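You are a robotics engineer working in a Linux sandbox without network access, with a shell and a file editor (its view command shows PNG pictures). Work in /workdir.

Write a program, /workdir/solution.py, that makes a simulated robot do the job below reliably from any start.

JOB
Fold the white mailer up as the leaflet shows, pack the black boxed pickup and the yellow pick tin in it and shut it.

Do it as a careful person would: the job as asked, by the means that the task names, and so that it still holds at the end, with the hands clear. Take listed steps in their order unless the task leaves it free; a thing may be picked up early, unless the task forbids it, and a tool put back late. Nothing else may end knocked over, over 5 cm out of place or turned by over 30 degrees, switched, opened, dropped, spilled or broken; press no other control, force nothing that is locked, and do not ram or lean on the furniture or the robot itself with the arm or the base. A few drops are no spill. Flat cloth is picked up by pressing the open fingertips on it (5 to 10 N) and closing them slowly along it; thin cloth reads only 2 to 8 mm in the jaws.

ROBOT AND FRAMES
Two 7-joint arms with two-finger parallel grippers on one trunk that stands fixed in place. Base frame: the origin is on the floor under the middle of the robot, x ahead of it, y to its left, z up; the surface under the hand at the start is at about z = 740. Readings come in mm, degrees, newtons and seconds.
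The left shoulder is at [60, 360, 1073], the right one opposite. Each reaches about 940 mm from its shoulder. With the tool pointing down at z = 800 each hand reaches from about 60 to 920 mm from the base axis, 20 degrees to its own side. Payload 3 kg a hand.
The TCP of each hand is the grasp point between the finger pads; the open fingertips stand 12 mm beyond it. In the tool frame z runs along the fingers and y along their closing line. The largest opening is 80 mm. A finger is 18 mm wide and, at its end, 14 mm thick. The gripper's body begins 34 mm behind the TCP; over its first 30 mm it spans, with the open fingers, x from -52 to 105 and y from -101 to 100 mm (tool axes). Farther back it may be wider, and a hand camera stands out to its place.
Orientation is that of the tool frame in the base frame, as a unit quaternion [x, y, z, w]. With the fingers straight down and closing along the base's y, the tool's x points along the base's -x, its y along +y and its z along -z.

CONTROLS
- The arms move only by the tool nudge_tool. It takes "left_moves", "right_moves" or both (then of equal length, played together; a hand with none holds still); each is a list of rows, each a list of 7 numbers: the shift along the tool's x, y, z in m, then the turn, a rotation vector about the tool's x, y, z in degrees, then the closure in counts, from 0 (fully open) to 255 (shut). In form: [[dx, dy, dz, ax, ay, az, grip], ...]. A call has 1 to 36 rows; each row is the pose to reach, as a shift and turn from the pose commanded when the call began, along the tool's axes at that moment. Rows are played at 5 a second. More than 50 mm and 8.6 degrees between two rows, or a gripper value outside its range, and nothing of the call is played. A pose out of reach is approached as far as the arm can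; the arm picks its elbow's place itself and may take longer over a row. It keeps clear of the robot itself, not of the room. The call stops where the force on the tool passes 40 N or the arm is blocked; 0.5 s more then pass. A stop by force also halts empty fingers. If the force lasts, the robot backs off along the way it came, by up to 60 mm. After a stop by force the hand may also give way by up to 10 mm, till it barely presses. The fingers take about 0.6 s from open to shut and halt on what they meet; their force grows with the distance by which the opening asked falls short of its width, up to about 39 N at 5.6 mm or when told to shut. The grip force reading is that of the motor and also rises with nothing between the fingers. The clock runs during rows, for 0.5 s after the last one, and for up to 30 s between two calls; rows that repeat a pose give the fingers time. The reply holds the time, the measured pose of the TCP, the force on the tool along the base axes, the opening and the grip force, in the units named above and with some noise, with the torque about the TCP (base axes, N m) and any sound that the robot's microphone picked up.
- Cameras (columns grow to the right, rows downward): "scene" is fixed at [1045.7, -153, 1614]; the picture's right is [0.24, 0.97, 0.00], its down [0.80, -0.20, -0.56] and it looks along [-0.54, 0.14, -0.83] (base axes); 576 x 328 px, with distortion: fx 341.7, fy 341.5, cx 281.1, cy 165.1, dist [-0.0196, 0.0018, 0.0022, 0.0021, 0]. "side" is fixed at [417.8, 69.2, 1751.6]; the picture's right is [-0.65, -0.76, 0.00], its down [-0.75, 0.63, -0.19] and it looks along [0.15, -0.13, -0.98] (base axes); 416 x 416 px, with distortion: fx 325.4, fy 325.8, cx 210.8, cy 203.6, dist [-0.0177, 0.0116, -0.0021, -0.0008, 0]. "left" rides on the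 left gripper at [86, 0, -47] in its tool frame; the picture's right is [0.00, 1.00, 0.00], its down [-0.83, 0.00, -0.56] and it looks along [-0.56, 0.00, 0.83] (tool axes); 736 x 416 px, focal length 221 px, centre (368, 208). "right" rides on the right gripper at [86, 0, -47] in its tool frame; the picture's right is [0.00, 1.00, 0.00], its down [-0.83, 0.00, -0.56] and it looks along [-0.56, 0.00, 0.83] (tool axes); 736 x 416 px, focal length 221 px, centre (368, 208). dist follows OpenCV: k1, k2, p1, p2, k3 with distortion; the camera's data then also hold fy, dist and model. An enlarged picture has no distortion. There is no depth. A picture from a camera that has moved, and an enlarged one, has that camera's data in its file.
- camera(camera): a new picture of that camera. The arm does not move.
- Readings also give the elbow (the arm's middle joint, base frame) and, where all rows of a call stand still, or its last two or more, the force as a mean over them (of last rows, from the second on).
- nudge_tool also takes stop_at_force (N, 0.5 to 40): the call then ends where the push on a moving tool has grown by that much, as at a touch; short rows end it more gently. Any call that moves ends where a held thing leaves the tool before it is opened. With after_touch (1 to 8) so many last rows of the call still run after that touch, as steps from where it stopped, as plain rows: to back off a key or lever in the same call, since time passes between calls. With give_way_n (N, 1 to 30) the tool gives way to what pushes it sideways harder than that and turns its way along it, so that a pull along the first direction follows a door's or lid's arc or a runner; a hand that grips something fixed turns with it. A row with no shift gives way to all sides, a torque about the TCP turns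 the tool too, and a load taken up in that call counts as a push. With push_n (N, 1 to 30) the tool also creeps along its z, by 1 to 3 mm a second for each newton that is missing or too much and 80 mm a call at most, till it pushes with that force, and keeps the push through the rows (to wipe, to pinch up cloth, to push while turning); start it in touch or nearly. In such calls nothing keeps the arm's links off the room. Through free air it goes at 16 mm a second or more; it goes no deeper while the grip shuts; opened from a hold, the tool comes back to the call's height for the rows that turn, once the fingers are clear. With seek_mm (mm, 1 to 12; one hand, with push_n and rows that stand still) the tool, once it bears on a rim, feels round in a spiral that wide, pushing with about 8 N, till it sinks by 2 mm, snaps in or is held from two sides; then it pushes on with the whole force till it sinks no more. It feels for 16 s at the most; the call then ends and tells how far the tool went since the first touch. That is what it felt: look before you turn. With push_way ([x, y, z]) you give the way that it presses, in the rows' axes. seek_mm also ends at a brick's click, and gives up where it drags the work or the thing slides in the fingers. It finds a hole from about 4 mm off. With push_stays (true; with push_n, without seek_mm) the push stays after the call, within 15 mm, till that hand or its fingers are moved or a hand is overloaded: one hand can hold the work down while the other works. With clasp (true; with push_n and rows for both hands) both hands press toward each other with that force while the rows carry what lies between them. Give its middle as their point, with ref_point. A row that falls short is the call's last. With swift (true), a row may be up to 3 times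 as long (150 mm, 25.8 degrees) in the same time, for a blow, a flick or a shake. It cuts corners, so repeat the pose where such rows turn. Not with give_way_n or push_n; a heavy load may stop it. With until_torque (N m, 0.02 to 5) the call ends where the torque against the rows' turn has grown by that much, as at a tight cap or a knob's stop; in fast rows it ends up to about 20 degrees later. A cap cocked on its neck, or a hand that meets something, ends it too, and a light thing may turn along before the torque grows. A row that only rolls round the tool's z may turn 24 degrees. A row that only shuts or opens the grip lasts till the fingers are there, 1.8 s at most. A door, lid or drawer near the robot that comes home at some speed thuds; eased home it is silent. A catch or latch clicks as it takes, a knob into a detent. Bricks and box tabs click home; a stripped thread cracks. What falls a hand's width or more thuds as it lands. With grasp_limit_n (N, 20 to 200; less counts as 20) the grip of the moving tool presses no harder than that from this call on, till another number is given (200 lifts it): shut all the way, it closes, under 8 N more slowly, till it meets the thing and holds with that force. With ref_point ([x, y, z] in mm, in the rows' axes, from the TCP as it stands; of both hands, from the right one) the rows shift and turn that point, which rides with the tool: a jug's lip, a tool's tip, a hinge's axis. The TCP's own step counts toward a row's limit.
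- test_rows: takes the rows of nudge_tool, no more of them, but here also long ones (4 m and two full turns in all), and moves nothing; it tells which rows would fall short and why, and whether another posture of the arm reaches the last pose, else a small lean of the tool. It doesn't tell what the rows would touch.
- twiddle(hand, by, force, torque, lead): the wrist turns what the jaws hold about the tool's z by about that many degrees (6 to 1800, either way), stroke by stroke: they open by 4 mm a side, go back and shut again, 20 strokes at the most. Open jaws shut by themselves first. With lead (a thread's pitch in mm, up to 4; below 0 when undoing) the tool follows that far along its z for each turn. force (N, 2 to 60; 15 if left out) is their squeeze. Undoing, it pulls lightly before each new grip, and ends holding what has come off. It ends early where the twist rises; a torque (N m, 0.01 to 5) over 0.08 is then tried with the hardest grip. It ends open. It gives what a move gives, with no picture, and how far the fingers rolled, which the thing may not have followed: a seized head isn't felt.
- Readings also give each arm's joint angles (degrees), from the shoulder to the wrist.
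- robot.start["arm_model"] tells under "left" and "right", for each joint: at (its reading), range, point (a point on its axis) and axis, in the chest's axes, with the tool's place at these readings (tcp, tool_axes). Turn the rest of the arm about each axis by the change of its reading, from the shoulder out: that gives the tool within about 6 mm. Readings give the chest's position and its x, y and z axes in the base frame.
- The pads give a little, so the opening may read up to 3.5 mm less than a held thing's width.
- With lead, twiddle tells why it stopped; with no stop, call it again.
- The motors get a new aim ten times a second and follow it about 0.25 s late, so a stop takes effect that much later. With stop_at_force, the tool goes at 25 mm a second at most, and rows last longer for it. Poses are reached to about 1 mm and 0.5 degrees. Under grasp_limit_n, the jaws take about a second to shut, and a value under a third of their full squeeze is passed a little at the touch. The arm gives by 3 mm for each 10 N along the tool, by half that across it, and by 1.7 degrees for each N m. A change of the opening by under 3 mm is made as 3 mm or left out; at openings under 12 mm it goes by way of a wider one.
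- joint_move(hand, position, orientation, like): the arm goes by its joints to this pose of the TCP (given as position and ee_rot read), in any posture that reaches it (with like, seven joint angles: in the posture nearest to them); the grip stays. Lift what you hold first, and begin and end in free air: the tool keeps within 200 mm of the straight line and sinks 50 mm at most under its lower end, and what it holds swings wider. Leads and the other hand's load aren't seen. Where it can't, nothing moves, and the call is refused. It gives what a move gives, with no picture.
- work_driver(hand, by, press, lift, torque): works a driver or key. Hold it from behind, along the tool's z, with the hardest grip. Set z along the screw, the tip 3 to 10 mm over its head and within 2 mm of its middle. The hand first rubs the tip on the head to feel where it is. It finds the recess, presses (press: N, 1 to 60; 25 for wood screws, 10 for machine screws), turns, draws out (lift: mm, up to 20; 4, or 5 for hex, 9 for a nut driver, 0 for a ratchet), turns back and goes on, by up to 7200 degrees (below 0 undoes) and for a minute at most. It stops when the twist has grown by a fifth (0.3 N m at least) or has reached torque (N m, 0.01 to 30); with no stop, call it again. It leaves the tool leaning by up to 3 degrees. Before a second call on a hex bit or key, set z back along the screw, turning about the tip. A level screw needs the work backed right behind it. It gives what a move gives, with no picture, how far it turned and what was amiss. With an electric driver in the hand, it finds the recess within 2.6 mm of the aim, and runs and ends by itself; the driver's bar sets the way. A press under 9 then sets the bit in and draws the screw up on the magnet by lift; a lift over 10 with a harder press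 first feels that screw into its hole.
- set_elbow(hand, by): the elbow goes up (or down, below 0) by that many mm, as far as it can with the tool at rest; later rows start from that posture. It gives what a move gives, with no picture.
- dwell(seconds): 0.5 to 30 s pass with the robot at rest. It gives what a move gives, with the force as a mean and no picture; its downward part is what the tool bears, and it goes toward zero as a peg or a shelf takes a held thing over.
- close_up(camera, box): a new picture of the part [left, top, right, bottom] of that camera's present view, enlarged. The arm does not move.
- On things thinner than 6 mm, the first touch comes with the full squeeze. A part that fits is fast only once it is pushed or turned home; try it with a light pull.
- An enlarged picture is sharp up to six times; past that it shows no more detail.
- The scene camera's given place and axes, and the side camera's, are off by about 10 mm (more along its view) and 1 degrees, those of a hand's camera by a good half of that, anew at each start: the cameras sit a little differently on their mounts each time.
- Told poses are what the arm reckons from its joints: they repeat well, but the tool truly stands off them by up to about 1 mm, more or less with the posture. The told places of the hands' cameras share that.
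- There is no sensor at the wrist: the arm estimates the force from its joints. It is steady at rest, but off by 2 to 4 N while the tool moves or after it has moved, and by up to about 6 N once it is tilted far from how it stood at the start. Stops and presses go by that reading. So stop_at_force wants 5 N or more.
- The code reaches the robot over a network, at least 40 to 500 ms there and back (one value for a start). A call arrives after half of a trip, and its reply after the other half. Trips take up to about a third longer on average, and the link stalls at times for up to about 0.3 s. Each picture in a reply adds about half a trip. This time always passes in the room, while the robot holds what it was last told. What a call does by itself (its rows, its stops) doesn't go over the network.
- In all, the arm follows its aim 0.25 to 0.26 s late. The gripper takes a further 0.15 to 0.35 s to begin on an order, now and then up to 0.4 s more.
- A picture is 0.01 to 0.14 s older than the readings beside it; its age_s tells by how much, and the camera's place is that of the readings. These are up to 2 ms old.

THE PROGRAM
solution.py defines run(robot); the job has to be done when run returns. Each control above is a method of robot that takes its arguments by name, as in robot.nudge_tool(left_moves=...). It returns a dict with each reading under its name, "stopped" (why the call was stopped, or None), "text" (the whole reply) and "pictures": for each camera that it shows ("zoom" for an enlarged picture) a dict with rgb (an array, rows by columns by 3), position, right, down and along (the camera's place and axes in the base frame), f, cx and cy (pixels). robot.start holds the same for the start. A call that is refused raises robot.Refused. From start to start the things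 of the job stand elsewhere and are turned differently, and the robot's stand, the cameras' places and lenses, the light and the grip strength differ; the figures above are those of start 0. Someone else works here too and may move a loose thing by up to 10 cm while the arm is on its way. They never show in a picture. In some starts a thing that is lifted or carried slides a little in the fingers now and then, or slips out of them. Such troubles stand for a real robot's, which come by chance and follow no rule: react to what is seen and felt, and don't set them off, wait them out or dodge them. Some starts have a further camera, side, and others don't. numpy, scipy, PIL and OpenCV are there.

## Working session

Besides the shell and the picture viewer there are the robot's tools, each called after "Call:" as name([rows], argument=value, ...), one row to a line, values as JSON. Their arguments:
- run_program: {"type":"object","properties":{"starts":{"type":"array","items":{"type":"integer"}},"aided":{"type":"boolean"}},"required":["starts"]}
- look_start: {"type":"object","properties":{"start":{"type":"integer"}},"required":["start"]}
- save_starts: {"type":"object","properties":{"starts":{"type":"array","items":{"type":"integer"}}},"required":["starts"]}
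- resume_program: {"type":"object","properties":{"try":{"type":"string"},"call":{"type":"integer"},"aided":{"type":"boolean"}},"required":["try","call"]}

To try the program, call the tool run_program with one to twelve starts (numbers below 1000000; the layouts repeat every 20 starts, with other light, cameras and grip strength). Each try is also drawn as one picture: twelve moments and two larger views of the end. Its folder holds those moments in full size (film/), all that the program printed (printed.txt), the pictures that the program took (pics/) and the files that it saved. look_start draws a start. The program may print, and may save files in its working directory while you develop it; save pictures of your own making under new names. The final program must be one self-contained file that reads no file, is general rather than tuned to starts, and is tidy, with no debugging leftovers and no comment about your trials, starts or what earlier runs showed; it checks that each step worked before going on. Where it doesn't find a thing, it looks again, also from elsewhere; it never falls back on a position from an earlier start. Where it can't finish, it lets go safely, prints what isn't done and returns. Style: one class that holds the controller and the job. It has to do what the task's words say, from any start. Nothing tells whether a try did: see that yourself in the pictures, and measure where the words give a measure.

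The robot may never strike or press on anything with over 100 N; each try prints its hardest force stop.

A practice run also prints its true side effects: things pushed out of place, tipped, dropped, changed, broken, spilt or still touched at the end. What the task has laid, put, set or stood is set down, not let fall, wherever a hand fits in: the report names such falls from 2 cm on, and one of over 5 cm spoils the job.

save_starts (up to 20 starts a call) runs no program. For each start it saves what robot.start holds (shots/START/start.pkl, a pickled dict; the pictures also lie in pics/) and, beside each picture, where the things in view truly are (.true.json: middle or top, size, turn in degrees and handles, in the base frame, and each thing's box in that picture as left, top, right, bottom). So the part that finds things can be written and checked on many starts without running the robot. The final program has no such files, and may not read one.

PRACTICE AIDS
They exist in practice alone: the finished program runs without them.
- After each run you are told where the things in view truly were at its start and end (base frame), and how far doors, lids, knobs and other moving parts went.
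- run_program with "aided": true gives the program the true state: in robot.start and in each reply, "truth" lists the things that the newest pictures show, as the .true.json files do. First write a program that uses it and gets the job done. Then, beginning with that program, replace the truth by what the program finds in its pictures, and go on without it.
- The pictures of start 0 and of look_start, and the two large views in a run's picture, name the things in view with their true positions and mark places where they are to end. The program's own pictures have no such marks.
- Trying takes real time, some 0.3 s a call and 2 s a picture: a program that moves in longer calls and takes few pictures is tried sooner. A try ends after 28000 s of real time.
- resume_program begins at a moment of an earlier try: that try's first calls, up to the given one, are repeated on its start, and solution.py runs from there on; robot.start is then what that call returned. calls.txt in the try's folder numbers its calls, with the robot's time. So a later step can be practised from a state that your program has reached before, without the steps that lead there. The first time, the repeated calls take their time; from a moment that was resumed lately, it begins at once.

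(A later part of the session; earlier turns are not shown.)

```bash
cd /workdir; cat src/a_geometry.py
```

```text
"""Fold the white mailer, pack the boxed pickup and the pick tin in it, and shut it.

Every step follows one pattern: look, work, let go, look again, and repeat the
work if the pictures do not show its result.  Looking fits a hinged model of the
mailer to the pictures of the two hand cameras.

Lengths are in mm, angles in degrees and forces in N.  The box frame has its
origin on the table under the middle of the mailer's base, u to the robot's
right, v toward the lid and w up.  A pose is (position, rotation, jaw opening).
"""
from functools import lru_cache, partial

import cv2
import numpy as np
from numpy import interp
from scipy.spatial.transform import Rotation

HANDS = ("left", "right")
OTHER = {"left": "right", "right": "left"}
SIDE = {"left": -1, "right": 1}
UP = np.array([0.0, 0.0, 1.0])
TABLE = 740.0
CARD = 2.7
PICKUP, TIN = "pickup", "pick tin"
ITEM_SIZE = {PICKUP: (88, 40, 18), TIN: (49, 49, 16)}
SLIDE_SPOTS = [(-182, 182), (-182, 120), (-120, 182), (-120, 120), (-182, 55), (-55, 182)]  # u of the two hands


# ---------------------------------------------------------------- geometry

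def vec(x, y, z=0):
    return np.array([x, y, z], float)


def unit(v):
    return v / np.linalg.norm(v, axis=-1, keepdims=True)


def cross(a, b):
    return vec(a[1] * b[2] - a[2] * b[1], a[2] * b[0] - a[0] * b[2], a[0] * b[1] - a[1] * b[0])


def sin(angle):
    return np.sin(np.radians(angle))


def cos(angle):
    return np.cos(np.radians(angle))


def turn(axis, angle):
    return cv2.Rodrigues(axis * np.radians(angle))[0]


def rotvec(rotation):
    return Rotation.from_matrix(rotation).as_rotvec(degrees=True)


def lean(toward, angle):
    """The rotation that tips the vertical toward a level unit vector."""
    return turn(cross(UP, toward), angle)


def downward(x_axis):
    """The tool's rotation with the fingers down and the camera toward x_axis."""
    return np.column_stack([x_axis, cross(-UP, x_axis), -UP])


def blend(a, b, fractions):
    """Positions and rotations at fractions of the way from pose a to pose b."""
    change = rotvec(a[1].T @ b[1])
    return [(a[0] + (b[0] - a[0]) * f, a[1] @ turn(change, f)) for f in fractions]


def fractions(a, b, step, turn_step):
    """Even fractions that cut the way from pose a to pose b into small enough steps."""
    count = max(np.linalg.norm(b[0] - a[0]) / step, np.linalg.norm(rotvec(a[1].T @ b[1])) / turn_step)
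    count = max(1, int(np.ceil(count - 1e-6)))
    return np.arange(1, count + 1) / count


def span(start, end, step):
    """Values from start to end, both included, at most step apart."""
    return np.linspace(start, end, int(abs(end - start) / step) + 2)


def box_distance(boxes, points):
    """The least signed distance from points to boxes, given as (low, high) for x, y and z."""
    if not len(points):
        return np.inf
    return box_distances(boxes, points).min()


def box_distances(boxes, points):
    d = np.maximum(boxes[:, ::2] - points[:, None], points[:, None] - boxes[:, 1::2])
    return (np.linalg.norm(np.maximum(d, 0), axis=2) + np.minimum(d.max(2), 0)).min(1)


# ---------------------------------------------------------------- the hands

TIP = vec(0, 0, 11.6)
HALF_FINGER, FINGER = 8.7, 13.5
CAMERA = vec(86, 0, -47)
GRIP = {PICKUP: vec(0, -8), TIN: vec(0, 0)}  # where an item is gripped, from its middle
GRIP_ATTITUDE = lean(vec(0, -1), 8) @ downward(vec(0, -1))
HAND_BODY = np.array([
    [-20, 20, -103, 103, -100, -34], [-32, 32, -100, 100, -112, -85], [-53, -20, -18, 18, -82, -42],
    [72, 112, -15, 15, -82, -46], [20, 72, -10, 10, -95, -70],
    [-40, 40, -40, 40, -260, -100], [-25, 25, 40, 90, -155, -115]], float)


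def hand_boxes(opening):
    """The hand as boxes in the tool frame."""
    y = opening / 2
    return np.vstack([HAND_BODY, [
        [-10, 10, y, y + 22, -34, -10], [-10, 10, -y - 22, -y, -34, -10],
        [-HALF_FINGER, HALF_FINGER, y, y + FINGER, -10, TIP[2]],
        [-HALF_FINGER, HALF_FINGER, -y - FINGER, -y, -10, TIP[2]]]])


@lru_cache(maxsize=None)
def hand_points(opening):
    """Points along the edges of the hand's boxes, for a whole number of mm of opening."""
    points = []
    for box in hand_boxes(opening):
        grid = np.meshgrid(*[span(box[2 * i], box[2 * i + 1], 18) for i in range(3)])
        grid = np.stack(grid, -1).reshape(-1, 3)
        points.append(grid[(np.isclose(grid, box[::2]) | np.isclose(grid, box[1::2])).sum(1) >= 2])
    return np.vstack(points)


def hand_height(position, rotation, opening):
    """Height of the hand's lowest point over the table."""
    return (hand_points(round(opening)) @ rotation[2]).min() + position[2] - TABLE


def leading_corner(rotation, direction):
    """The point of the shut fingertips (tool frame) that leads along a direction."""
    d = np.clip(30 * rotation.T @ direction, -1, 1)
    return TIP + vec(HALF_FINGER * d[0], FINGER * d[1])


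# ---------------------------------------------------------------- the arms

JOINT_RANGE = np.array([[-164, 164], [-99, 99], [-164, 164], [35, 174], [-164, 164], [-33, 179], [-209, 119]])
JOINT_POINTS = np.array([[0, 0, 0], [0, 0, 0], [0, 0, 316], [82.5, 0, 316], [0, 0, 700], [0, 0, 700], [-88, 0, 807]])
SHOULDER = {hand: vec(60, -360 * SIDE[hand], 1073) for hand in HANDS}
LINK_BALLS = [  # joint that carries them, first and last middle on the left arm, number, radius
    (3, (82.5, 0, 316), (0, 0, 407), 3, 60), (4, (0, 0, 407), (0, 0, 487), 3, 55),
    (4, (0, -60, 527), (0, -85, 700), 6, 45), (5, (0, 0, 700), (-88, 0, 700), 3, 52),
    (5, (-88, 0, 662), (-88, 0, 727), 2, 45), (6, (-88, 0, 757), (-88, 0, 797), 2, 45)]
BALL_MIDDLES = {hand: [(joint, np.linspace(a, b, n) * [1, -SIDE[hand], 1]) for joint, a, b, n, _ in LINK_BALLS]
                for hand in HANDS}
BALL_RADIUS = np.concatenate([[radius] * n for *_, n, radius in LINK_BALLS])
FOREARM = 12  # so many of the balls make up the forearm


def arm_frames(hand, joints):
    """Tool position and rotation, the joints' points and axes, and the links' frames."""
    rotation, shift = np.eye(3), SHOULDER[hand]
    points, axes, links = [], [], []
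    for i, (point, angle) in enumerate(zip(JOINT_POINTS, joints)):
        axis = vec(0, 1) if i % 2 else SIDE[hand] * UP
        points.append(rotation @ point + shift)
        axes.append(rotation @ axis)
        rotation = rotation @ turn(axis, angle)
        shift = points[-1] - rotation @ point
        links.append((rotation, shift))
    return rotation @ vec(-88, 0, 907) + shift, rotation, np.array(points), np.array(axes), links


def arm_shape(hand, joints):
    """Tool position and rotation, and the middles of the balls that stand for the links."""
    position, rotation, _, _, links = arm_frames(hand, joints)
    return position, rotation, np.vstack([m @ links[i][0].T + links[i][1] for i, m in BALL_MIDDLES[hand]])


def track(hand, joints, position, rotation):
    """The joint angles after a short move of the tool, with the least change as the robot does it."""
    for _ in range(3):
        tool, attitude, points, axes, _ = arm_frames(hand, joints)
        error = np.r_[(position - tool) / 1000, 0.3 * cv2.Rodrigues(rotation @ attitude.T)[0].ravel()]
        if np.abs(error).max() < 2e-4:
            break
        jacobian = np.vstack([np.cross(axes, tool - points).T / 1000, 0.3 * axes.T])
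        joints = joints + np.degrees(jacobian.T @ np.linalg.solve(jacobian @ jacobian.T + 1e-5 * np.eye(6), error))
    return joints


def joint_slack(joints):
    return np.minimum(joints - JOINT_RANGE[:, 0], JOINT_RANGE[:, 1] - joints).min()


def postures(hand, position, rotation):
    """(joint angles, the elbow's swivel outward) for the postures that reach a pose."""
    side = SIDE[hand]
    reach = position - SHOULDER[hand]
    bearing = np.degrees(np.arctan2(reach[1], reach[0]))
    heading = np.degrees(np.arctan2(-rotation[1, 0], -rotation[0, 0]))
    first = np.array([bearing * side, 20, 0, 125, 0, 35, ((bearing - heading) * side + 225) % 360 - 225])
    start, goal = arm_frames(hand, first)[:2], (position, rotation)
    for pose in blend(start, goal, fractions(start, goal, 80, 20)) + [goal]:
        first = track(hand, first, *pose)
    if np.linalg.norm(arm_frames(hand, first)[0] - position) > 2:
        return []
    found = []
    for way in (1, -1):
        joints, drift = first, vec(way, 0) @ np.eye(3, 7)
        for i in range(26):
            tool, _, points, axes, _ = arm_frames(hand, joints)
            line, elbow = unit(points[4] - points[0]), points[3] - points[0]
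            above = unit(UP - line * line[2])
            swivel = np.degrees(np.arctan2(-side * elbow @ cross(above, line), elbow @ above))
            wrapped = np.r_[joints[:6], (joints[6] + 225) % 360 - 225]
            if not -30 < swivel < 80:
                if i:
                    break
            elif joint_slack(wrapped) > 3 and all(np.abs(wrapped - other).max() > 9 for other, _ in found):
                found.append((wrapped, swivel))
            free = np.linalg.svd(np.vstack([np.cross(axes, tool - points).T / 1000, axes.T]))[2][-1]
            drift = free * np.sign(free @ drift)
            joints = track(hand, joints + 14 * drift, position, rotation)
    return found


def courses(hand, poses):
    """For each posture that can go on through all poses: its start, slack, swivel and shapes.

    The slack is small where a joint nears its end or has to race.
    """
    found = []
    for start, swivel in postures(hand, *poses[0][:2]):
        joints, slack, shapes = start, joint_slack(start), [arm_shape(hand, start)]
        for a, b in zip(poses, poses[1:]):
            for pose in blend(a, b, fractions(a, b, 60, 15)):
                before, joints = joints, track(hand, joints, *pose)
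                slack = min(slack, joint_slack(joints), 45 - np.abs(joints - before).max())
            shapes.append(arm_shape(hand, joints))
        if all(np.linalg.norm(shape[0] - pose[0]) < 2 for shape, pose in zip(shapes, poses)):
            found.append((start, slack, swivel, shapes))
    return found


def cramp(hand, position):
    """How much too near to its shoulder a place is for a hand that points down."""
    return max(0, 325 - np.linalg.norm((position - SHOULDER[hand])[:2]))


def forearm_gap(a, b):
    """The least gap between either arm's forearm and the other arm, for two arm shapes."""
    gaps = []
    for (_, _, balls), (position, rotation, others) in ((a, b), (b, a)):
        balls, radius = balls[:FOREARM], BALL_RADIUS[:FOREARM]
        gaps.append((box_distances(HAND_BODY[:5], (balls - position) @ rotation) - radius).min() + 10)
        gaps.append((np.linalg.norm(balls[:, None] - others, axis=2) - radius[:, None] - BALL_RADIUS).min())
    return min(gaps)


def hand_gap(a, b):
    """The least gap between the hands at two poses."""
    if np.linalg.norm(a[0] - b[0]) > 400:
        return np.inf
    return min(box_distance(hand_boxes(q[2]), (hand_points(round(p[2])) @ p[1].T + p[0] - q[0]) @ q[1])
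               for p, q in ((a, b), (b, a)))


def course_merit(course, other_shape):
    _, slack, swivel, shapes = course
    gap = min(forearm_gap(shape, other_shape) for shape in shapes)
    return min(gap - 25, 3 * (slack - 4), 45) - 0.1 * abs(swivel - 20)


# ---------------------------------------------------------------- the mailer

def build_panels():
    """name: (parent, the crease's distance from the middle, outward direction, outline when flat)."""
    def mirror(outline, su, sv=1):
        return [(su * u, sv * v) for u, v in outline]

    def across_u(half):
        return half + mirror(half[::-1], -1)

    def across_v(half):
        return half + mirror(half[::-1], 1, -1)

    panels = {
        "base": (None, 0, vec(0, 0), across_u([(88, -54), (88, 54)])),
        "front wall": ("base", 54, vec(0, -1), across_u([(4, -102.8), (8.7, -106.6), (10.5, -112.5),
                                                         (85.2, -112.5), (85.2, -54)])),
        "back wall": ("base", 54, vec(0, 1), across_u([(85.2, 54), (85.2, 113)])),
        "lid": ("back wall", 113, vec(0, 1), across_u([(77.4, 113), (77.4, 217)])),
        "tuck flap": ("lid", 217, vec(0, 1), across_u([(72.3, 217), (72.3, 245), (69, 257.5), (59.8, 266.7),
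                                                       (47.3, 270)]))}
    ear = [(85, 57), (130.5, 57), (134.5, 61), (134.5, 96), (110, 109), (85, 111)]
    wing = [(77.4, 114), (88, 116), (100, 125), (110, 135), (126.5, 158), (126.5, 193), (77.4, 210)]
    for name, side in SIDE.items():
        for part, parent, crease, outline in (
                ("front ear", "front wall", 85, mirror(ear, 1, -1)),
                ("back ear", "back wall", 85, ear),
                ("lid wing", "lid", 77.4, wing),
                ("outer wall", "base", 88, across_v([(88, 55.3), (147.3, 55.3)])),
                ("wall top", f"{name} outer wall", 147.3, across_v([(147.3, 51.3), (154.3, 51.3)])),
                ("inner wall", f"{name} wall top", 154.3, across_v([(154.3, 51.3), (210.7, 48.3)]))):
            panels[f"{name} {part}"] = (parent, crease, vec(side, 0), mirror(outline, side))
    return panels


PANELS = build_panels()
HINGES = list(PANELS)[1:]


def side_wall(side):
    """The three hinges of a side wall, from the base outward."""
    return [f"{side} outer wall", f"{side} wall top", f"{side} inner wall"]


def panel_frames(angles):
    """Each panel's rotation and shift from where it lies flat, in the box frame."""
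    frames = {"base": (np.eye(3), np.zeros(3))}
    for name in HINGES:
        parent, crease, outward, _ = PANELS[name]
        rotation, shift = frames[parent]
        fold = turn(cross(outward, UP), angles.get(name, 0))
        pivot = crease * outward + UP * CARD / 2
        frames[name] = (rotation @ fold, shift + rotation @ (pivot - fold @ pivot))
    return frames


def sample_panels():
    """Points on the flat mailer: along the outlines (with their outward normals) and inside them."""
    rim, normals, rim_panel, inner, inner_panel = [], [], [], [], []
    for index, (_, _, _, outline) in enumerate(PANELS.values()):
        corners = np.array(outline, np.float32)
        sense = np.sign(cv2.contourArea(corners, True))
        for a, b in zip(corners, np.roll(corners, -1, 0)):
            count = int(np.linalg.norm(b - a) / 7) + 1
            rim += [vec(*(a + (b - a) * (i + 0.5) / count), CARD / 2) for i in range(count)]
            normals += [sense * unit(vec(b[1] - a[1], a[0] - b[0]))] * count
            rim_panel += [index] * count
        low, high = corners.min(0), corners.max(0)
        for u in np.arange(low[0] + 7, high[0] - 4, 14):
            for v in np.arange(low[1] + 7, high[1] - 4, 14):
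                if cv2.pointPolygonTest(corners, (float(u), float(v)), True) > 3:
                    inner.append(vec(u, v, CARD / 2))
                    inner_panel.append(index)
    return map(np.array, (rim, normals, rim_panel, inner, inner_panel))


RIM, RIM_NORMAL, RIM_PANEL, INNER, INNER_PANEL = sample_panels()


def stacked_frames(angles, origin, axes):
    """The rotations and shifts of all panels as arrays, for a box frame with this origin and these axes."""
    rotations, shifts = map(np.array, zip(*panel_frames(angles).values()))
    return axes @ rotations, shifts @ axes.T + origin


def place(frames, points, panels):
    """Where points of the flat mailer are, given the frames of their panels."""
    return np.einsum("nij,nj->ni", frames[0][panels], points) + frames[1][panels]


def card_points(angles, origin, axes):
    return place(stacked_frames(angles, origin, axes), np.vstack([RIM, INNER]), np.r_[RIM_PANEL, INNER_PANEL])


def item_outline(name):
    """The outline of an item seen from above, about its middle."""
    length, width, _ = ITEM_SIZE[name]
    if name == TIN:
        return np.array([vec(cos(a), sin(a)) * length / 2 for a in range(0, 360, 15)])
    corners = np.array([vec(1, 1), vec(-1, 1), vec(-1, -1), vec(1, -1)]) * vec(length, width) / 2
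    return np.vstack([np.linspace(a, b, 7)[1:] for a, b in zip(corners, np.roll(corners, 1, 0))])
```

```bash
cd /workdir; cat src/b_vision.py
```

```text
# ---------------------------------------------------------------- pictures

CAMERA_AXES = np.array([[0, 1, 0], [-0.827, 0, -0.562], [-0.562, 0, 0.827]])
OUTLINES = [np.array([vec(u, v, CARD / 2) for u, v in panel[3]]) for panel in PANELS.values()]
PANEL_MAP = np.full((600, 600), 255, np.uint8)  # the flat mailer at 1 mm a cell, with its middle at 300
for number, corners in enumerate(OUTLINES):
    cv2.fillPoly(PANEL_MAP, [np.round(corners[:, :2] + 300).astype(np.int32)], number)


def project(view, points):
    rays = (points - view["position"]) @ view["axes"].T
    return view["centre"] - 0.5 + view["f"] * rays[..., :2] / np.maximum(rays[..., 2:], 1)


def rays_through(view, pixels):
    return (pixels + 0.5 - view["centre"]) / view["f"] @ view["axes"][:2] + view["axes"][2]


def sample(image, pixels, outside=0.0):
    """An image's values at a table of pixels."""
    return cv2.remap(image, pixels.astype(np.float32), None, cv2.INTER_LINEAR, borderValue=outside)


def make_view(picture, hand, tool_axes, near, far):
    """A hand camera's data, and maps from 0 to 1 of what its picture shows.

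    The fingers count as 0.5, and so does what is pale outside the free table from x = near to far.
    """
    view = {"hand": hand, "tool": tool_axes, "position": np.array(picture["position"], float), "f": picture["f"],
            "axes": np.array([picture[key] for key in ("right", "down", "along")], float),
            "centre": np.array([picture["cx"], picture["cy"]])}
    rgb = cv2.GaussianBlur(picture["rgb"].astype(np.float32), (0, 0), 0.7) + 4
    red, green, blue = cv2.split(rgb)
    rays = rays_through(view, np.dstack(np.indices(red.shape)[::-1]))
    x = view["position"][0] + (view["position"][2] - TABLE) * rays[..., 0] / np.maximum(-rays[..., 2], 0.01)
    clear, hue = rays @ tool_axes @ vec(1, 0, 1.33) > 0, np.log(blue / red)
    wooden = clear & (hue > -1.25) & (hue < -0.72)
    wood = np.median(rgb[wooden], 0) if wooden.any() else vec(160, 108, 63)
    tint, light = (hue - np.log(wood[2] / wood[0])) / 0.4, red / wood[0]
    pale = np.clip(tint, 0, 1)
    yellow = np.clip(np.log(green / blue * wood[2] / wood[1]) / 0.4, 0, 1) * (green / wood[1] > 0.9 * light)
    dark = np.maximum(np.clip((0.45 - light) / 0.15, 0, 1), pale * np.clip((0.85 - light) / 0.2, 0, 1))
    label = np.clip((tint - 0.9) / 0.2, 0, 1) * cv2.dilate(dark, np.ones((13, 13)))
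    card = np.minimum(pale * np.clip((light - 0.2) / 0.15, 0, 1), np.where((near < x) & (x < far - 10), 1, 0.5))
    maps = {"clear": np.ones_like(red), "light": light, "card": card, TIN: yellow * (light > 0.3),
            PICKUP: cv2.morphologyEx(np.maximum(dark, label), cv2.MORPH_CLOSE, np.ones((5, 5)))}
    view.update({name: np.where(clear, image, 0.5).astype(np.float32) for name, image in maps.items()})
    white = green + blue - red * np.float32((wood[1] + wood[2]) / wood[0])
    view["slope"] = np.dstack(np.gradient(white)[::-1]) * (4 / cv2.GaussianBlur(red, (0, 0), 4))[..., None]
    return view


def remount(view, error):
    """A view corrected for its camera's shift and turn on the mount."""
    tool = view["tool"]
    return {**view, "position": view["position"] + tool @ error[:3], "axes": view["axes"] @ turn(tool @ error[3:], 1).T}


def grid(centre, radius, step):
    line = np.arange(-(radius // step), radius // step + 1) * step
    return centre + np.array([vec(x, y) for x in line for y in line if np.hypot(x, y) <= radius])


def best_place(views, key, on, off, places, yaws):
    """(contrast, position, yaw) where a map is highest at the dots `on` and lowest at the dots `off`."""
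    def mean(dots):
        return np.mean([sample(view[key], project(view, places[:, None] + dots), 0.5).mean(1) for view in views], 0)

    options = []
    for yaw in yaws:
        contrast = mean(on @ turn(UP, yaw).T) - mean(off @ turn(UP, yaw).T)
        options.append((contrast.max(), places[contrast.argmax()], yaw))
    return max(options, key=lambda option: option[0])


def silhouette(view, frames):
    """The pixels that the mailer covers."""
    mask = np.zeros(view["card"].shape, np.uint8)
    for outline, rotation, shift in zip(OUTLINES, *frames):
        cv2.fillPoly(mask, [np.round(16 * project(view, outline @ rotation.T + shift)).astype(np.int32)], 1, shift=4)
    return mask > 0


def first_hits(view, frames, pixels):
    """The panel that each pixel shows and its depth, which is infinite beside the mailer."""
    start = np.einsum("pji,pj->pi", frames[0], view["position"] - frames[1])[:, None]
    ways = rays_through(view, pixels) @ frames[0]
    depth = (CARD * (start[..., 2] > CARD / 2) - start[..., 2]) / (ways[..., 2] + 1e-9)
    cells = np.clip(start[..., :2] + depth[..., None] * ways[..., :2] + 300.5, 0, 599).astype(int)
    depth[(PANEL_MAP[cells[..., 1], cells[..., 0]] != np.arange(len(PANELS))[:, None]) | (depth < 0)] = np.inf
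    return depth.argmin(0), depth.min(0)


def edge_marks(view, frames, reach):
    """The card's edges that a view should show, and how much the picture looks like an edge across each.

    Gives their points on the flat mailer, their panels, pixels and outward normals, whether
    they are on the mailer's outline, and the likeness at whole pixels from -reach to reach.
    """
    faces = frames[0][RIM_PANEL, :, 2]
    facing = np.sign(np.sum(faces * (view["position"] - place(frames, RIM, RIM_PANEL)), 1))
    points = RIM + facing[:, None] * UP * CARD / 2
    pixels, ahead = (project(view, place(frames, p, RIM_PANEL)) for p in (points, points + np.cross(UP, RIM_NORMAL)))
    along = unit(ahead - pixels + 1e-9)
    normals = along[:, ::-1] * [-1, 1] * facing[:, None]
    (own, depth), (other, beyond) = (first_hits(view, frames, pixels + shift * normals) for shift in (-2.5, 2.5))
    outline = np.isinf(beyond)
    behind = view["position"] + np.minimum(beyond, 1e4)[:, None] * rays_through(view, pixels + 2.5 * normals)
    step = np.abs(np.sum(faces * (behind - place(frames, points, RIM_PANEL)), 1)) > 8
    ridge = np.abs(np.sum(faces * frames[0][other, :, 2], 1)) < 0.7
    seen = ((own == RIM_PANEL) & np.isfinite(depth) & (outline | step | ridge)
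            & (sample(view["clear"], pixels[None])[0] == 1))
    marks = [values[seen] for values in (points, RIM_PANEL, pixels, normals, outline)]
    if not seen.any():
        return *marks, np.zeros((0, 2 * reach + 1))
    across = pixels[seen, None] + np.arange(-reach, reach + 1)[:, None] * normals[seen, None]
    slope = np.mean([sample(view["slope"], across + shift * along[seen, None]) for shift in (-2, 0, 2)], 0)
    fall = -np.sum(slope * normals[seen, None], 2)
    on_pale = ~outline[seen, None] | (sample(view["card"], across[:, -1:] + 2 * normals[seen, None]) > 0.25)
    return *marks, np.maximum(fall, -0.6 * fall * on_pale)


def mailer_scene(views, state):
    """The views and panel frames for a state: x, y, yaw, the hinges' angles and both cameras' mount errors."""
    mounts = dict(zip(HANDS, state[-12:].reshape(2, 6)))
    frames = stacked_frames(dict(zip(HINGES, state[3:])), vec(*state[:2], TABLE), turn(UP, state[2]))
    return [remount(view, mounts[view["hand"]]) for view in views], frames


def likeness(views, state):
    """How well a state explains the pictures, by the card's area and by its edges."""
    views, frames = mailer_scene(views, state)
    return sum((view["card"][silhouette(view, frames)] - 0.5).sum() * (340 / view["f"]) ** 2
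               + 25 * (np.minimum(edge_marks(view, frames, 2)[-1].max(1) / 0.3, 1) - 0.45).sum() for view in views)


def scan_hinges(views, state, indices):
    """The state with these of its angles changed, by any amount, to suit the pictures."""
    def best(candidates):
        return max(candidates, key=lambda c: likeness(views, c) - 1.5 * np.abs(c - state).sum())

    chosen = np.isin(np.arange(len(state)), indices)
    found = best([np.where(chosen, share * state, state) for share in np.arange(0, 1.15, 0.1)])
    for changes in (np.arange(-120, 121, 5), np.arange(-12, 13, 3)):
        for index in indices:
            low = -3 if "top" in HINGES[index - 3] else -25
            found = best([found + change * (np.arange(len(state)) == index) for change in changes
                          if change == 0 or low < found[index] + change < 125])
    return found


def fit_edges(views, state, spread, reaches):
    """Move a state, as far as its spread allows, until the model's edges lie on the pictures' edges."""
    free, prior = np.flatnonzero(spread), state
    for reach in reaches:
        seen, frames = mailer_scene(views, state)
        marks = [edge_marks(view, frames, reach) for view in seen]
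        outline, profiles = (np.concatenate([mark[i] for mark in marks]) for i in (4, 5))
        offsets = np.arange(-reach, reach + 1)
        peaks = np.argmax(profiles * np.exp(-(offsets / reach) ** 2), 1)
        around = profiles ** 2 * (np.abs(offsets - offsets[peaks, None]) <= 1)
        misses = around @ offsets / (around.sum(1) + 1e-9)
        trust = np.clip(np.sqrt(around.max(1)) / 0.3, 0, 1) ** 2 * np.where(outline, 0.4, 0.12)

        def shifts(change):
            seen, frames = mailer_scene(views, state + change)
            return np.concatenate([np.sum((project(view, place(frames, points, panels)) - pixels) * normals, 1)
                                   for view, (points, panels, pixels, normals, *_) in zip(seen, marks)])

        jacobian = np.column_stack([shifts(0.1 * change) / 0.1 for change in np.eye(len(state))[free]])
        step = np.zeros(len(free))
        for scale in np.geomspace(reach, max(0.8, reach / 6), 6):
            weights = trust / (1 + ((jacobian @ step - misses) / scale) ** 2) * min(1, 1.5 / scale) ** 2
            step = np.linalg.solve(jacobian.T * weights @ jacobian + np.diag(spread[free] ** -2.0),
                                   jacobian.T * weights @ misses + (prior - state)[free] / spread[free] ** 2)
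        state = state + step @ np.eye(len(state))[free]
    return state


def search_mailer(views, state, radius, step, twists):
    """The state shifted and turned to where the mailer, folded as it is, best suits the pictures' colours."""
    views, frames = mailer_scene(views, state)
    ring = RIM + 14 * RIM_NORMAL
    free = np.all([np.isinf(first_hits(view, frames, project(view, place(frames, ring, RIM_PANEL)))[1])
                   for view in views], 0)
    frames = mailer_scene([], np.r_[0, 0, 0, state[3:]])[1]
    on, off = place(frames, INNER, INNER_PANEL)[::5], place(frames, ring, RIM_PANEL)[free][::2]
    _, origin, yaw = best_place(views, "card", on, off, grid(vec(*state[:2]), radius, step), state[2] + twists)
    return np.r_[origin[:2], yaw, state[3:]]


def fit_mailer(views, state, hinges=(), calibrate=False):
    """The state that fits the pictures; the named hinges may be far from where it has them."""
    heights = place(mailer_scene([], state)[1], RIM, RIM_PANEL)[:, 2] - TABLE
    raised = [heights[RIM_PANEL == i].max() > 8 and "top" not in name for i, name in enumerate(HINGES, 1)]
    named = np.array([name in hinges for name in HINGES])
    spread = np.r_[20, 20, 8, np.where(named, 12, 6 * np.array(raised)),
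                   calibrate * np.tile([4, 4, 6, 0.6, 0.6, 0.6], 2)]
    if not hinges:
        return fit_edges(views, state, spread, (16, 10, 6, 3, 3))
    state = fit_edges(views, state, spread * (np.arange(len(state)) < 3), (12, 6))
    return fit_edges(views, scan_hinges(views, state, 3 + np.flatnonzero(named)), spread, (8, 5, 3, 3))


def outline_support(views, state):
    """The share of the mailer's outline that the worst of the views confirms."""
    views, frames = mailer_scene(views, state)
    marks = [edge_marks(view, frames, 2)[-2:] for view in views]
    return min(np.sum(profiles[outline].max(1) > 0.15) / max(outline.sum(), 30) for outline, profiles in marks)


def sharp_places(views, frames, places):
    """Which of some rows of places beside the mailer are in view, and which lie on a sharp edge across x in every view."""
    seen, smooth = [], []
    for view in views:
        covered = cv2.dilate(silhouette(view, frames).astype(np.uint8), np.ones((11, 11)))
        ends = [project(view, places + vec(shift, 0)) for shift in (-6, 6)]
        light, card = ([sample(view[key], pixels) for pixels in ends] for key in ("light", "card"))
        seen.append(np.all([sample(view["clear"] - covered, pixels) == 1 for pixels in ends], 0))
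        smooth.append(seen[-1] & (np.abs(light[0] - light[1]) < 0.1 * (light[0] + light[1]))
                      & (np.abs(card[0] - card[1]) < 0.4))
    return np.any(seen, 0), np.any(seen, 0) & ~np.any(smooth, 0)


def spot_item(view, name, places):
    """(contrast, position, yaw) of what looks most like an item, by its colour."""
    outline, top = item_outline(name), ITEM_SIZE[name][2] * UP
    on, off = np.vstack([0.8 * outline[::2], 0.5 * outline[::3]]) + top, outline + 14 * unit(outline) + top / 2
    return best_place([view], name, on, off, places, range(0, 180, 15) if name == PICKUP else [0])


def trace_item(view, name, position, yaw):
    """(position, yaw) of an item from its outline, near a rough place."""
    length, width, height = ITEM_SIZE[name]
    points = np.vstack([item_outline(name), item_outline(name) + height * UP])
    pixels = project(view, points @ turn(UP, yaw).T + position).astype(np.float32)
    hull = cv2.convexHull(pixels)
    rim = points[[cv2.pointPolygonTest(hull, pixel, True) < 0.3 for pixel in pixels.tolist()]]
    on, off = (np.vstack([rim * (1 + sense * margin * vec(2 / length, 2 / width)) for margin in (1, 3, 5)])
               for sense in (-1, 1))
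    return best_place([view], name, on, off, grid(position, 14, 1), yaw + np.arange(-15, 16, 1.5) * (name == PICKUP))[1:]
```

```bash
cd /workdir; cat src/c_control.py
```

```text
class MailerPacker:
    """The controller and the job."""

    def __init__(self, robot):
        self.robot = robot
        self.reading = dict(robot.start)
        self.clicks = 0
        self.sent = {hand: self.pose(hand) for hand in HANDS}
        self.parked = set(HANDS)
        self.pinching = set()
        self.carrying = set()
        self.entered = {}  # hand: the posture in which it began its work
        self.shunned = []  # such postures from which the work was out of reach
        self.mount = {hand: np.zeros(6) for hand in HANDS}
        self.origin, self.yaw = vec(480, 0, TABLE), -90
        self.angles = dict.fromkeys(HINGES, 0.0)
        self.support = 1  # the share of the mailer's outline that the last look confirmed
        self.near, self.far = 0, 2000  # the stretch of x that is known to be free table
        self.berth = None  # where the mailer was put to be worked on
        self.items = {}  # name: (position, yaw) of what lies on the table
        self.obstacle = None  # an item that kept a hand from its work
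        self.tabs = dict.fromkeys(HANDS, 0)
        self.delivered, self.packed = set(), set()

    # ------------------------------------------------------------ readings and frames

    def call(self, control, **arguments):
        try:
            reply = getattr(self.robot, control)(**arguments)
        except self.robot.Refused as refusal:
            raise RuntimeError(f"{control} was refused: {refusal}") from refusal
        self.reading.update(reply)
        self.clicks += sum(line.count("click") for line in reply["text"].splitlines() if "heard" in line)
        return reply

    def wait(self, seconds):
        self.call("dwell", seconds=seconds)

    def pose(self, hand):
        return (np.array(self.reading[hand + "_position"], float),
                Rotation.from_quat(self.reading[hand + "_ee_rot"]).as_matrix(),
                float(np.clip(self.reading[hand + "_width"], 0, 80)))

    def joints(self, hand):
        return np.array(self.reading[hand + "_joint angles"], float)

    def lift_force(self, hand):
        return self.reading[hand + "_force"][2]

    @property
    def axes(self):
        return turn(UP, self.yaw)

    def at(self, point, rotation, opening, contact=TIP):
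        """The pose that puts a point of the tool on a point of the box frame."""
        rotation = self.axes @ rotation
        return self.origin + self.axes @ point - rotation @ contact, rotation, opening

    def where(self, hand, contact=TIP):
        """Where a point of the tool is in the box frame."""
        position, rotation, _ = self.pose(hand)
        return (position + rotation @ contact - self.origin) @ self.axes

    # ------------------------------------------------------------ moves

    def rows(self, ways, step, turn_step):
        """Cut the hands' ways into rows that slow down where a hand sinks toward the table."""
        rows = {hand: [] for hand in ways}
        last = {hand: self.sent[hand] for hand in ways}
        for poses in zip(*ways.values()):
            goal = dict(zip(ways, poses))
            cuts = max((fractions(last[hand], goal[hand], step, turn_step) for hand in ways), key=len)
            for hand in ways:
                high, low = (hand_height(*pose[:2], goal[hand][2]) for pose in (last[hand], goal[hand]))
                if low < 60 and high - low > 6:
                    longest, cuts = cuts[0], [0]
                    while cuts[-1] < 1:
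                        sink = max(6, 0.4 * (high + (low - high) * cuts[-1] - 20))
                        cuts.append(min(1, cuts[-1] + min(longest, sink / (high - low))))
                    cuts = cuts[1:]
            for hand in ways:
                rows[hand] += [(*pose, goal[hand][2]) for pose in blend(last[hand], goal[hand], cuts)]
            last = goal
        return rows

    def check_rows(self, rows, pressing):
        """Refuse rows that would drive a hand into the table or into the other hand."""
        for hand, poses in rows.items():
            floor = -14 if pressing else min(0.5, hand_height(*self.sent[hand]) - 3)
            if min(hand_height(*pose) for pose in poses) < floor:
                raise RuntimeError("the move would hit the table")
            others = rows.get(OTHER[hand], [self.sent[OTHER[hand]]] * len(poses))
            least = min(-3, hand_gap(self.sent[hand], self.sent[OTHER[hand]]) - 1)
            if min(hand_gap(a, b) for a, b in zip(poses[::-2], others[::-2])) < least:
                raise RuntimeError("the hands would meet")

    def move(self, ways, step=45, turn_step=8, tolerant=False, **options):
        """Move one or both hands through poses.  Tells whether they got through without a stop.

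        A stop that was not asked for is an error, unless the move is tolerant.
        """
        rows = self.rows(ways, step, turn_step)
        self.check_rows(rows, step <= 3)
        lead, done, restarts = next(iter(rows.values())), 0, 0
        while done < len(lead):
            count, moves = min(36, len(lead) - done), {}
            for hand, poses in rows.items():
                position, rotation, _ = self.sent[hand]
                moves[hand] = [[*(p - position) @ rotation / 1000, *rotvec(rotation.T @ r), 255 * (1 - opening / 80)]
                               for p, r, opening in poses[done:done + count]]
                count = next((i for i, row in enumerate(moves[hand]) if np.linalg.norm(row[3:6]) > 150), count)
            reply = self.call("nudge_tool", **options,
                              **{hand + "_moves": np.array(moves[hand][:count]).tolist() for hand in rows})
            stop = reply["stopped"]
            if "out of reach" in reply["text"]:
                stop = stop or "a pose was out of reach"
                self.shunned += [self.entered[hand] for hand in rows if hand in self.entered]
            if stop and "in row" in stop:
                count = int(np.clip(int(stop.split("in row")[1].split()[0].strip(":,")), 1, count))
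            for hand, poses in rows.items():
                reached = poses[done + count - 1]
                self.sent[hand] = (*self.pose(hand)[:2], reached[2]) if stop else reached
            if not stop:
                done += count
            elif "left the tool" in stop and restarts < 4:
                done, restarts = done + count - 1, restarts + 1
            elif tolerant or ("stop_at_force" in options and "as much as was asked" in stop):
                return False
            else:
                raise RuntimeError(stop)
        return True

    def go(self, hand, poses, **options):
        return self.move({hand: poses}, **options)

    def touch(self, hand, pose, force):
        """Creep toward a pose until the hand meets something."""
        self.go(hand, [pose], step=1.4, stop_at_force=force)

    def rise(self, hand, height, step=5):
        position, rotation, opening = self.sent[hand]
        self.go(hand, [(position + height * UP, rotation, opening)] * 3, step=step, tolerant=True)
        self.sent[hand] = (*self.pose(hand)[:2], opening)

    def bear_down(self, hand, force):
        """Press down, and keep pressing while the other hand works."""
        _, rotation, opening = self.sent[hand]
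        reply = self.call("nudge_tool", push_n=force, push_stays=True, push_way=(-UP @ rotation).tolist(),
                          **{hand + "_moves": [[0] * 6 + [255 * (1 - opening / 80)]] * 3})
        self.sent[hand] = (*self.pose(hand)[:2], opening)
        if reply["stopped"]:
            raise RuntimeError(reply["stopped"])

    def sweep_gap(self, hand, start, end):
        """How much nearer to things than at its ends a hand comes on the straight way between two postures."""
        card, boxes = card_points(self.angles, self.origin, self.axes), hand_boxes(80)
        gaps = [min(box_distance(boxes, (card - p) @ r), hand_height(p, r, 80) - 20, self.leaflet_gap(p, r) + 30)
                for p, r, *_ in (arm_frames(hand, joints) for joints in np.linspace(start, end, 13))]
        return min(gaps) - min(50, gaps[0], gaps[-1])

    def swing_arm(self, hand, position, rotation, joints, detours=2):
        """Go by the joints to a pose in free air; by way of a higher pose where the way is tight or refused."""
        reply, start = None, self.joints(hand)
        if not detours or self.sweep_gap(hand, start, joints) > -5:
            try:
                reply = self.call("joint_move", hand=hand, position=position.tolist(), like=joints.tolist(),
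                                  orientation=Rotation.from_matrix(rotation).as_quat().tolist())
            except RuntimeError:
                if not detours:
                    raise
        if reply is None:
            halfway, middle = (start + joints) / 2, (self.sent[hand][0] + position) / 2
            middle = vec(max(middle[0], 450), middle[1], max(middle[2] + 40, TABLE + 300))
            lowest, attitude = arm_frames(hand, halfway)[:2]
            for point in np.linspace(lowest, middle, 6):
                halfway = track(hand, halfway, point, attitude)
            self.swing_arm(hand, middle, attitude, halfway, detours - 1)
            return self.swing_arm(hand, position, rotation, joints, detours - 1)
        if reply["stopped"]:
            position, rotation, _ = self.pose(hand)
        self.sent[hand] = (position, rotation, self.sent[hand][2])
        if reply["stopped"]:
            raise RuntimeError(reply["stopped"])

    # ------------------------------------------------------------ ways through free air

    def item_points(self, names=(PICKUP, TIN)):
        points = [item_outline(name) @ turn(UP, yaw).T + position + ITEM_SIZE[name][2] * UP
                  for name, (position, yaw) in self.items.items() if name in names]
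        return np.vstack(points + [np.zeros((0, 3))])

    def leaflet_gap(self, position, rotation):
        """The hand's gap to the leaflet's stand, which leans away from the end of the free table."""
        points = hand_points(80) @ rotation.T + position
        return (self.far + 0.6 * (points[:, 2] - TABLE) - points[:, 0]).min()

    def station(self, hand, rotation):
        """A place beside the work where a hand can turn freely."""
        x = min(max(self.origin[0] + 150, 570), 620, self.far - 60)
        return vec(x, self.origin[1] - 300 * SIDE[hand], TABLE + 108 - hand_height(TABLE * UP, rotation, 80))

    def route(self, hand, joints, opening, away, reversible=False):
        """The clearest way from a posture to the station: (want of clearance, waypoints, last posture).

        It begins with the shift `away`.  A reversible way also brings the arm back to that posture.
        """
        start, rotation = arm_frames(hand, joints)[:2]
        station, first, side = self.station(hand, rotation), start + self.axes @ away, SIDE[hand]
        card = card_points(self.angles, self.origin, self.axes)
        things, boxes = np.vstack([card[card[:, 2] > TABLE + 8], self.item_points()]), hand_boxes(opening)
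        other = arm_shape(OTHER[hand], self.joints(OTHER[hand]))
        other_pose = (*other[:2], self.sent[OTHER[hand]][2])
        detours = [vec(0, 0), vec(0, -120 * side), vec(max(0, station[0] - first[0]), 0)]
        detours += [self.axes @ vec(u * side, v) for u, v in ((130, 45), (120, 0), (80, -80), (200, 0), (300, 0))]
        best = (np.inf,)
        for height in (90, 45, 150, 230, 300):
            for detour in detours:
                raised = vec(*first[:2], max(first[2], TABLE + height))
                way = [first, raised, raised + detour, vec(*station[:2], max(raised[2], station[2])), station]
                path = [p for a, b in zip([start] + way, way)
                        for p in np.linspace(a, b, int(np.linalg.norm(b - a) / 30) + 2)[1:]]
                posture, want = joints, 0
                for position in path:
                    before, posture = posture, track(hand, posture, position, rotation)
                    out = min(1, np.linalg.norm(position - start) / 60)
                    spare = min(hand_gap((position, rotation, opening), other_pose) - 10 * out,
                                forearm_gap(arm_shape(hand, posture), other) - 30,
                                2 * (joint_slack(posture) - 4), 20 - np.abs(posture - before).max(),
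                                0.5 * (max(cramp(hand, start), 40) + 2 - cramp(hand, position)),
                                box_distance(boxes, (things - position) @ rotation) - 8 * out + 2,
                                self.leaflet_gap(position, rotation) + 15 * (1 - out))
                    want = max(want, -out * spare)
                    if want >= best[0]:
                        break
                else:
                    for error in (-1.5, 1.5) * reversible:
                        back = posture + error * np.array([1, 0, -1, 0, 0, 0, 0])
                        for position in path[::-1] + [start]:
                            back = track(hand, back, position, rotation)
                        want = max(want, np.abs(back - joints).max() - 8)
                    best = min(best, (want, way, posture), key=lambda option: option[0])
                if best[0] <= 0.5:
                    return best
        return best

    def enter(self, ways, away=vec(0, 0), partner=()):
        """Bring a hand to the first pose of the best of some ways, each (hand, poses); tells which.

        The arm's posture is chosen to suit the rest of the way, and to leave room
        for the other hand on the ways in `partner`.
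        """
        options, obstacles = [], []
        for index, (hand, poses) in enumerate(ways):
            met = [name for name in self.items
                   if min(box_distance(hand_boxes(o), (self.item_points([name]) - p) @ r) for p, r, o in poses) < 4]
            obstacles += met
            if met:
                continue
            other = OTHER[hand]
            jobs = [courses(other, job) for job in partner]
            cramped = max(cramp(hand, pose[0]) for pose in poses)
            for course in courses(hand, poses):
                _, slack, swivel, shapes = course
                if jobs:
                    merit = min(max([course_merit(c, shapes[-1]) for c in job], default=-99) for job in jobs)
                    merit += 0.3 * min(3 * (slack - 4), 45) - 0.1 * abs(swivel - 20)
                else:
                    merit = course_merit(course, arm_shape(other, self.joints(other)))
                merit -= 0.8 * cramped + 0.01 * abs(poses[0][0][1] + 200 * SIDE[hand])
                merit -= 40 * sum(np.abs(course[0] - joints).max() < 15 for joints in self.shunned)
                options.append((merit, index, course[0]))
        if not options:
            self.obstacle = obstacles[0] if obstacles else None
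            raise RuntimeError("no arm gets there")
        best = (-np.inf,)
        for merit, index, joints in sorted(options, key=lambda option: -option[0])[:6]:
            if merit > best[0]:
                hand, poses = ways[index]
                want, way, posture = self.route(hand, joints, poses[0][2], away, reversible=True)
                best = max(best, (merit - 3 * want, index, joints, way, posture), key=lambda option: option[0])
        _, index, joints, way, posture = best
        hand, poses = ways[index]
        self.entered[hand] = joints
        _, rotation, opening = poses[0]
        self.swing_arm(hand, way[-1], rotation, posture)
        self.parked.discard(hand)
        self.go(hand, [(position, rotation, opening) for position in way[-2::-1]] + poses[:1])
        return index

    def park(self, hand, away=vec(0, 0), tolerant=False):
        _, rotation, opening = self.sent[hand]
        way = self.route(hand, self.joints(hand), opening, away)[1]
        self.go(hand, [(position, rotation, opening) for position in way], tolerant=tolerant)
        if hand_height(*self.pose(hand)) < 60:
            raise RuntimeError(f"the {hand} hand does not get away from the table")
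        self.parked.add(hand)

    def release(self, hand):
        """Open the jaws a little from what they carry."""
        position, rotation, opening = self.pose(hand)
        self.go(hand, [(position, rotation, min(80, opening + 8))] * 5, grasp_limit_n=200, tolerant=True)
        self.carrying.discard(hand)

    def free_hands(self):
        """Let go of whatever is held and take both hands to their stations, the holding one last."""
        for hand in sorted(set(HANDS) - self.parked, key=lambda h: (h in self.pinching, -self.pose(h)[0][2])):
            position, rotation, opening = self.pose(hand)
            gripping = opening > 1.5 and self.reading[hand + "_grip_force"] > 5
            if hand in self.carrying:
                if gripping:
                    lowest = position - (hand_height(position, rotation, opening) - 8) * UP
                    self.go(hand, [(lowest, rotation, 0)], step=2.5, stop_at_force=6, tolerant=True)
                self.release(hand)
                self.rise(hand, 30)
            elif hand in self.pinching:
                self.go(hand, [(position, rotation, 30)] * 5, tolerant=True)
                self.rise(hand, 45, 10)
            elif gripping:
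                self.go(hand, [(position + 4 * UP, rotation, min(80, opening + 12))] * 5, step=3, tolerant=True)
                self.rise(hand, 20)
            else:
                self.rise(hand, 14)
            try:
                back = 70 if self.angles[f"{hand} lid wing"] > 45 else 15
                self.park(hand, vec(0, -back * (hand in self.pinching)))
            except RuntimeError:
                self.rise(hand, max(20, TABLE + 250 - self.pose(hand)[0][2]), 20)
                self.park(hand, tolerant=True)
            self.pinching.discard(hand)
```

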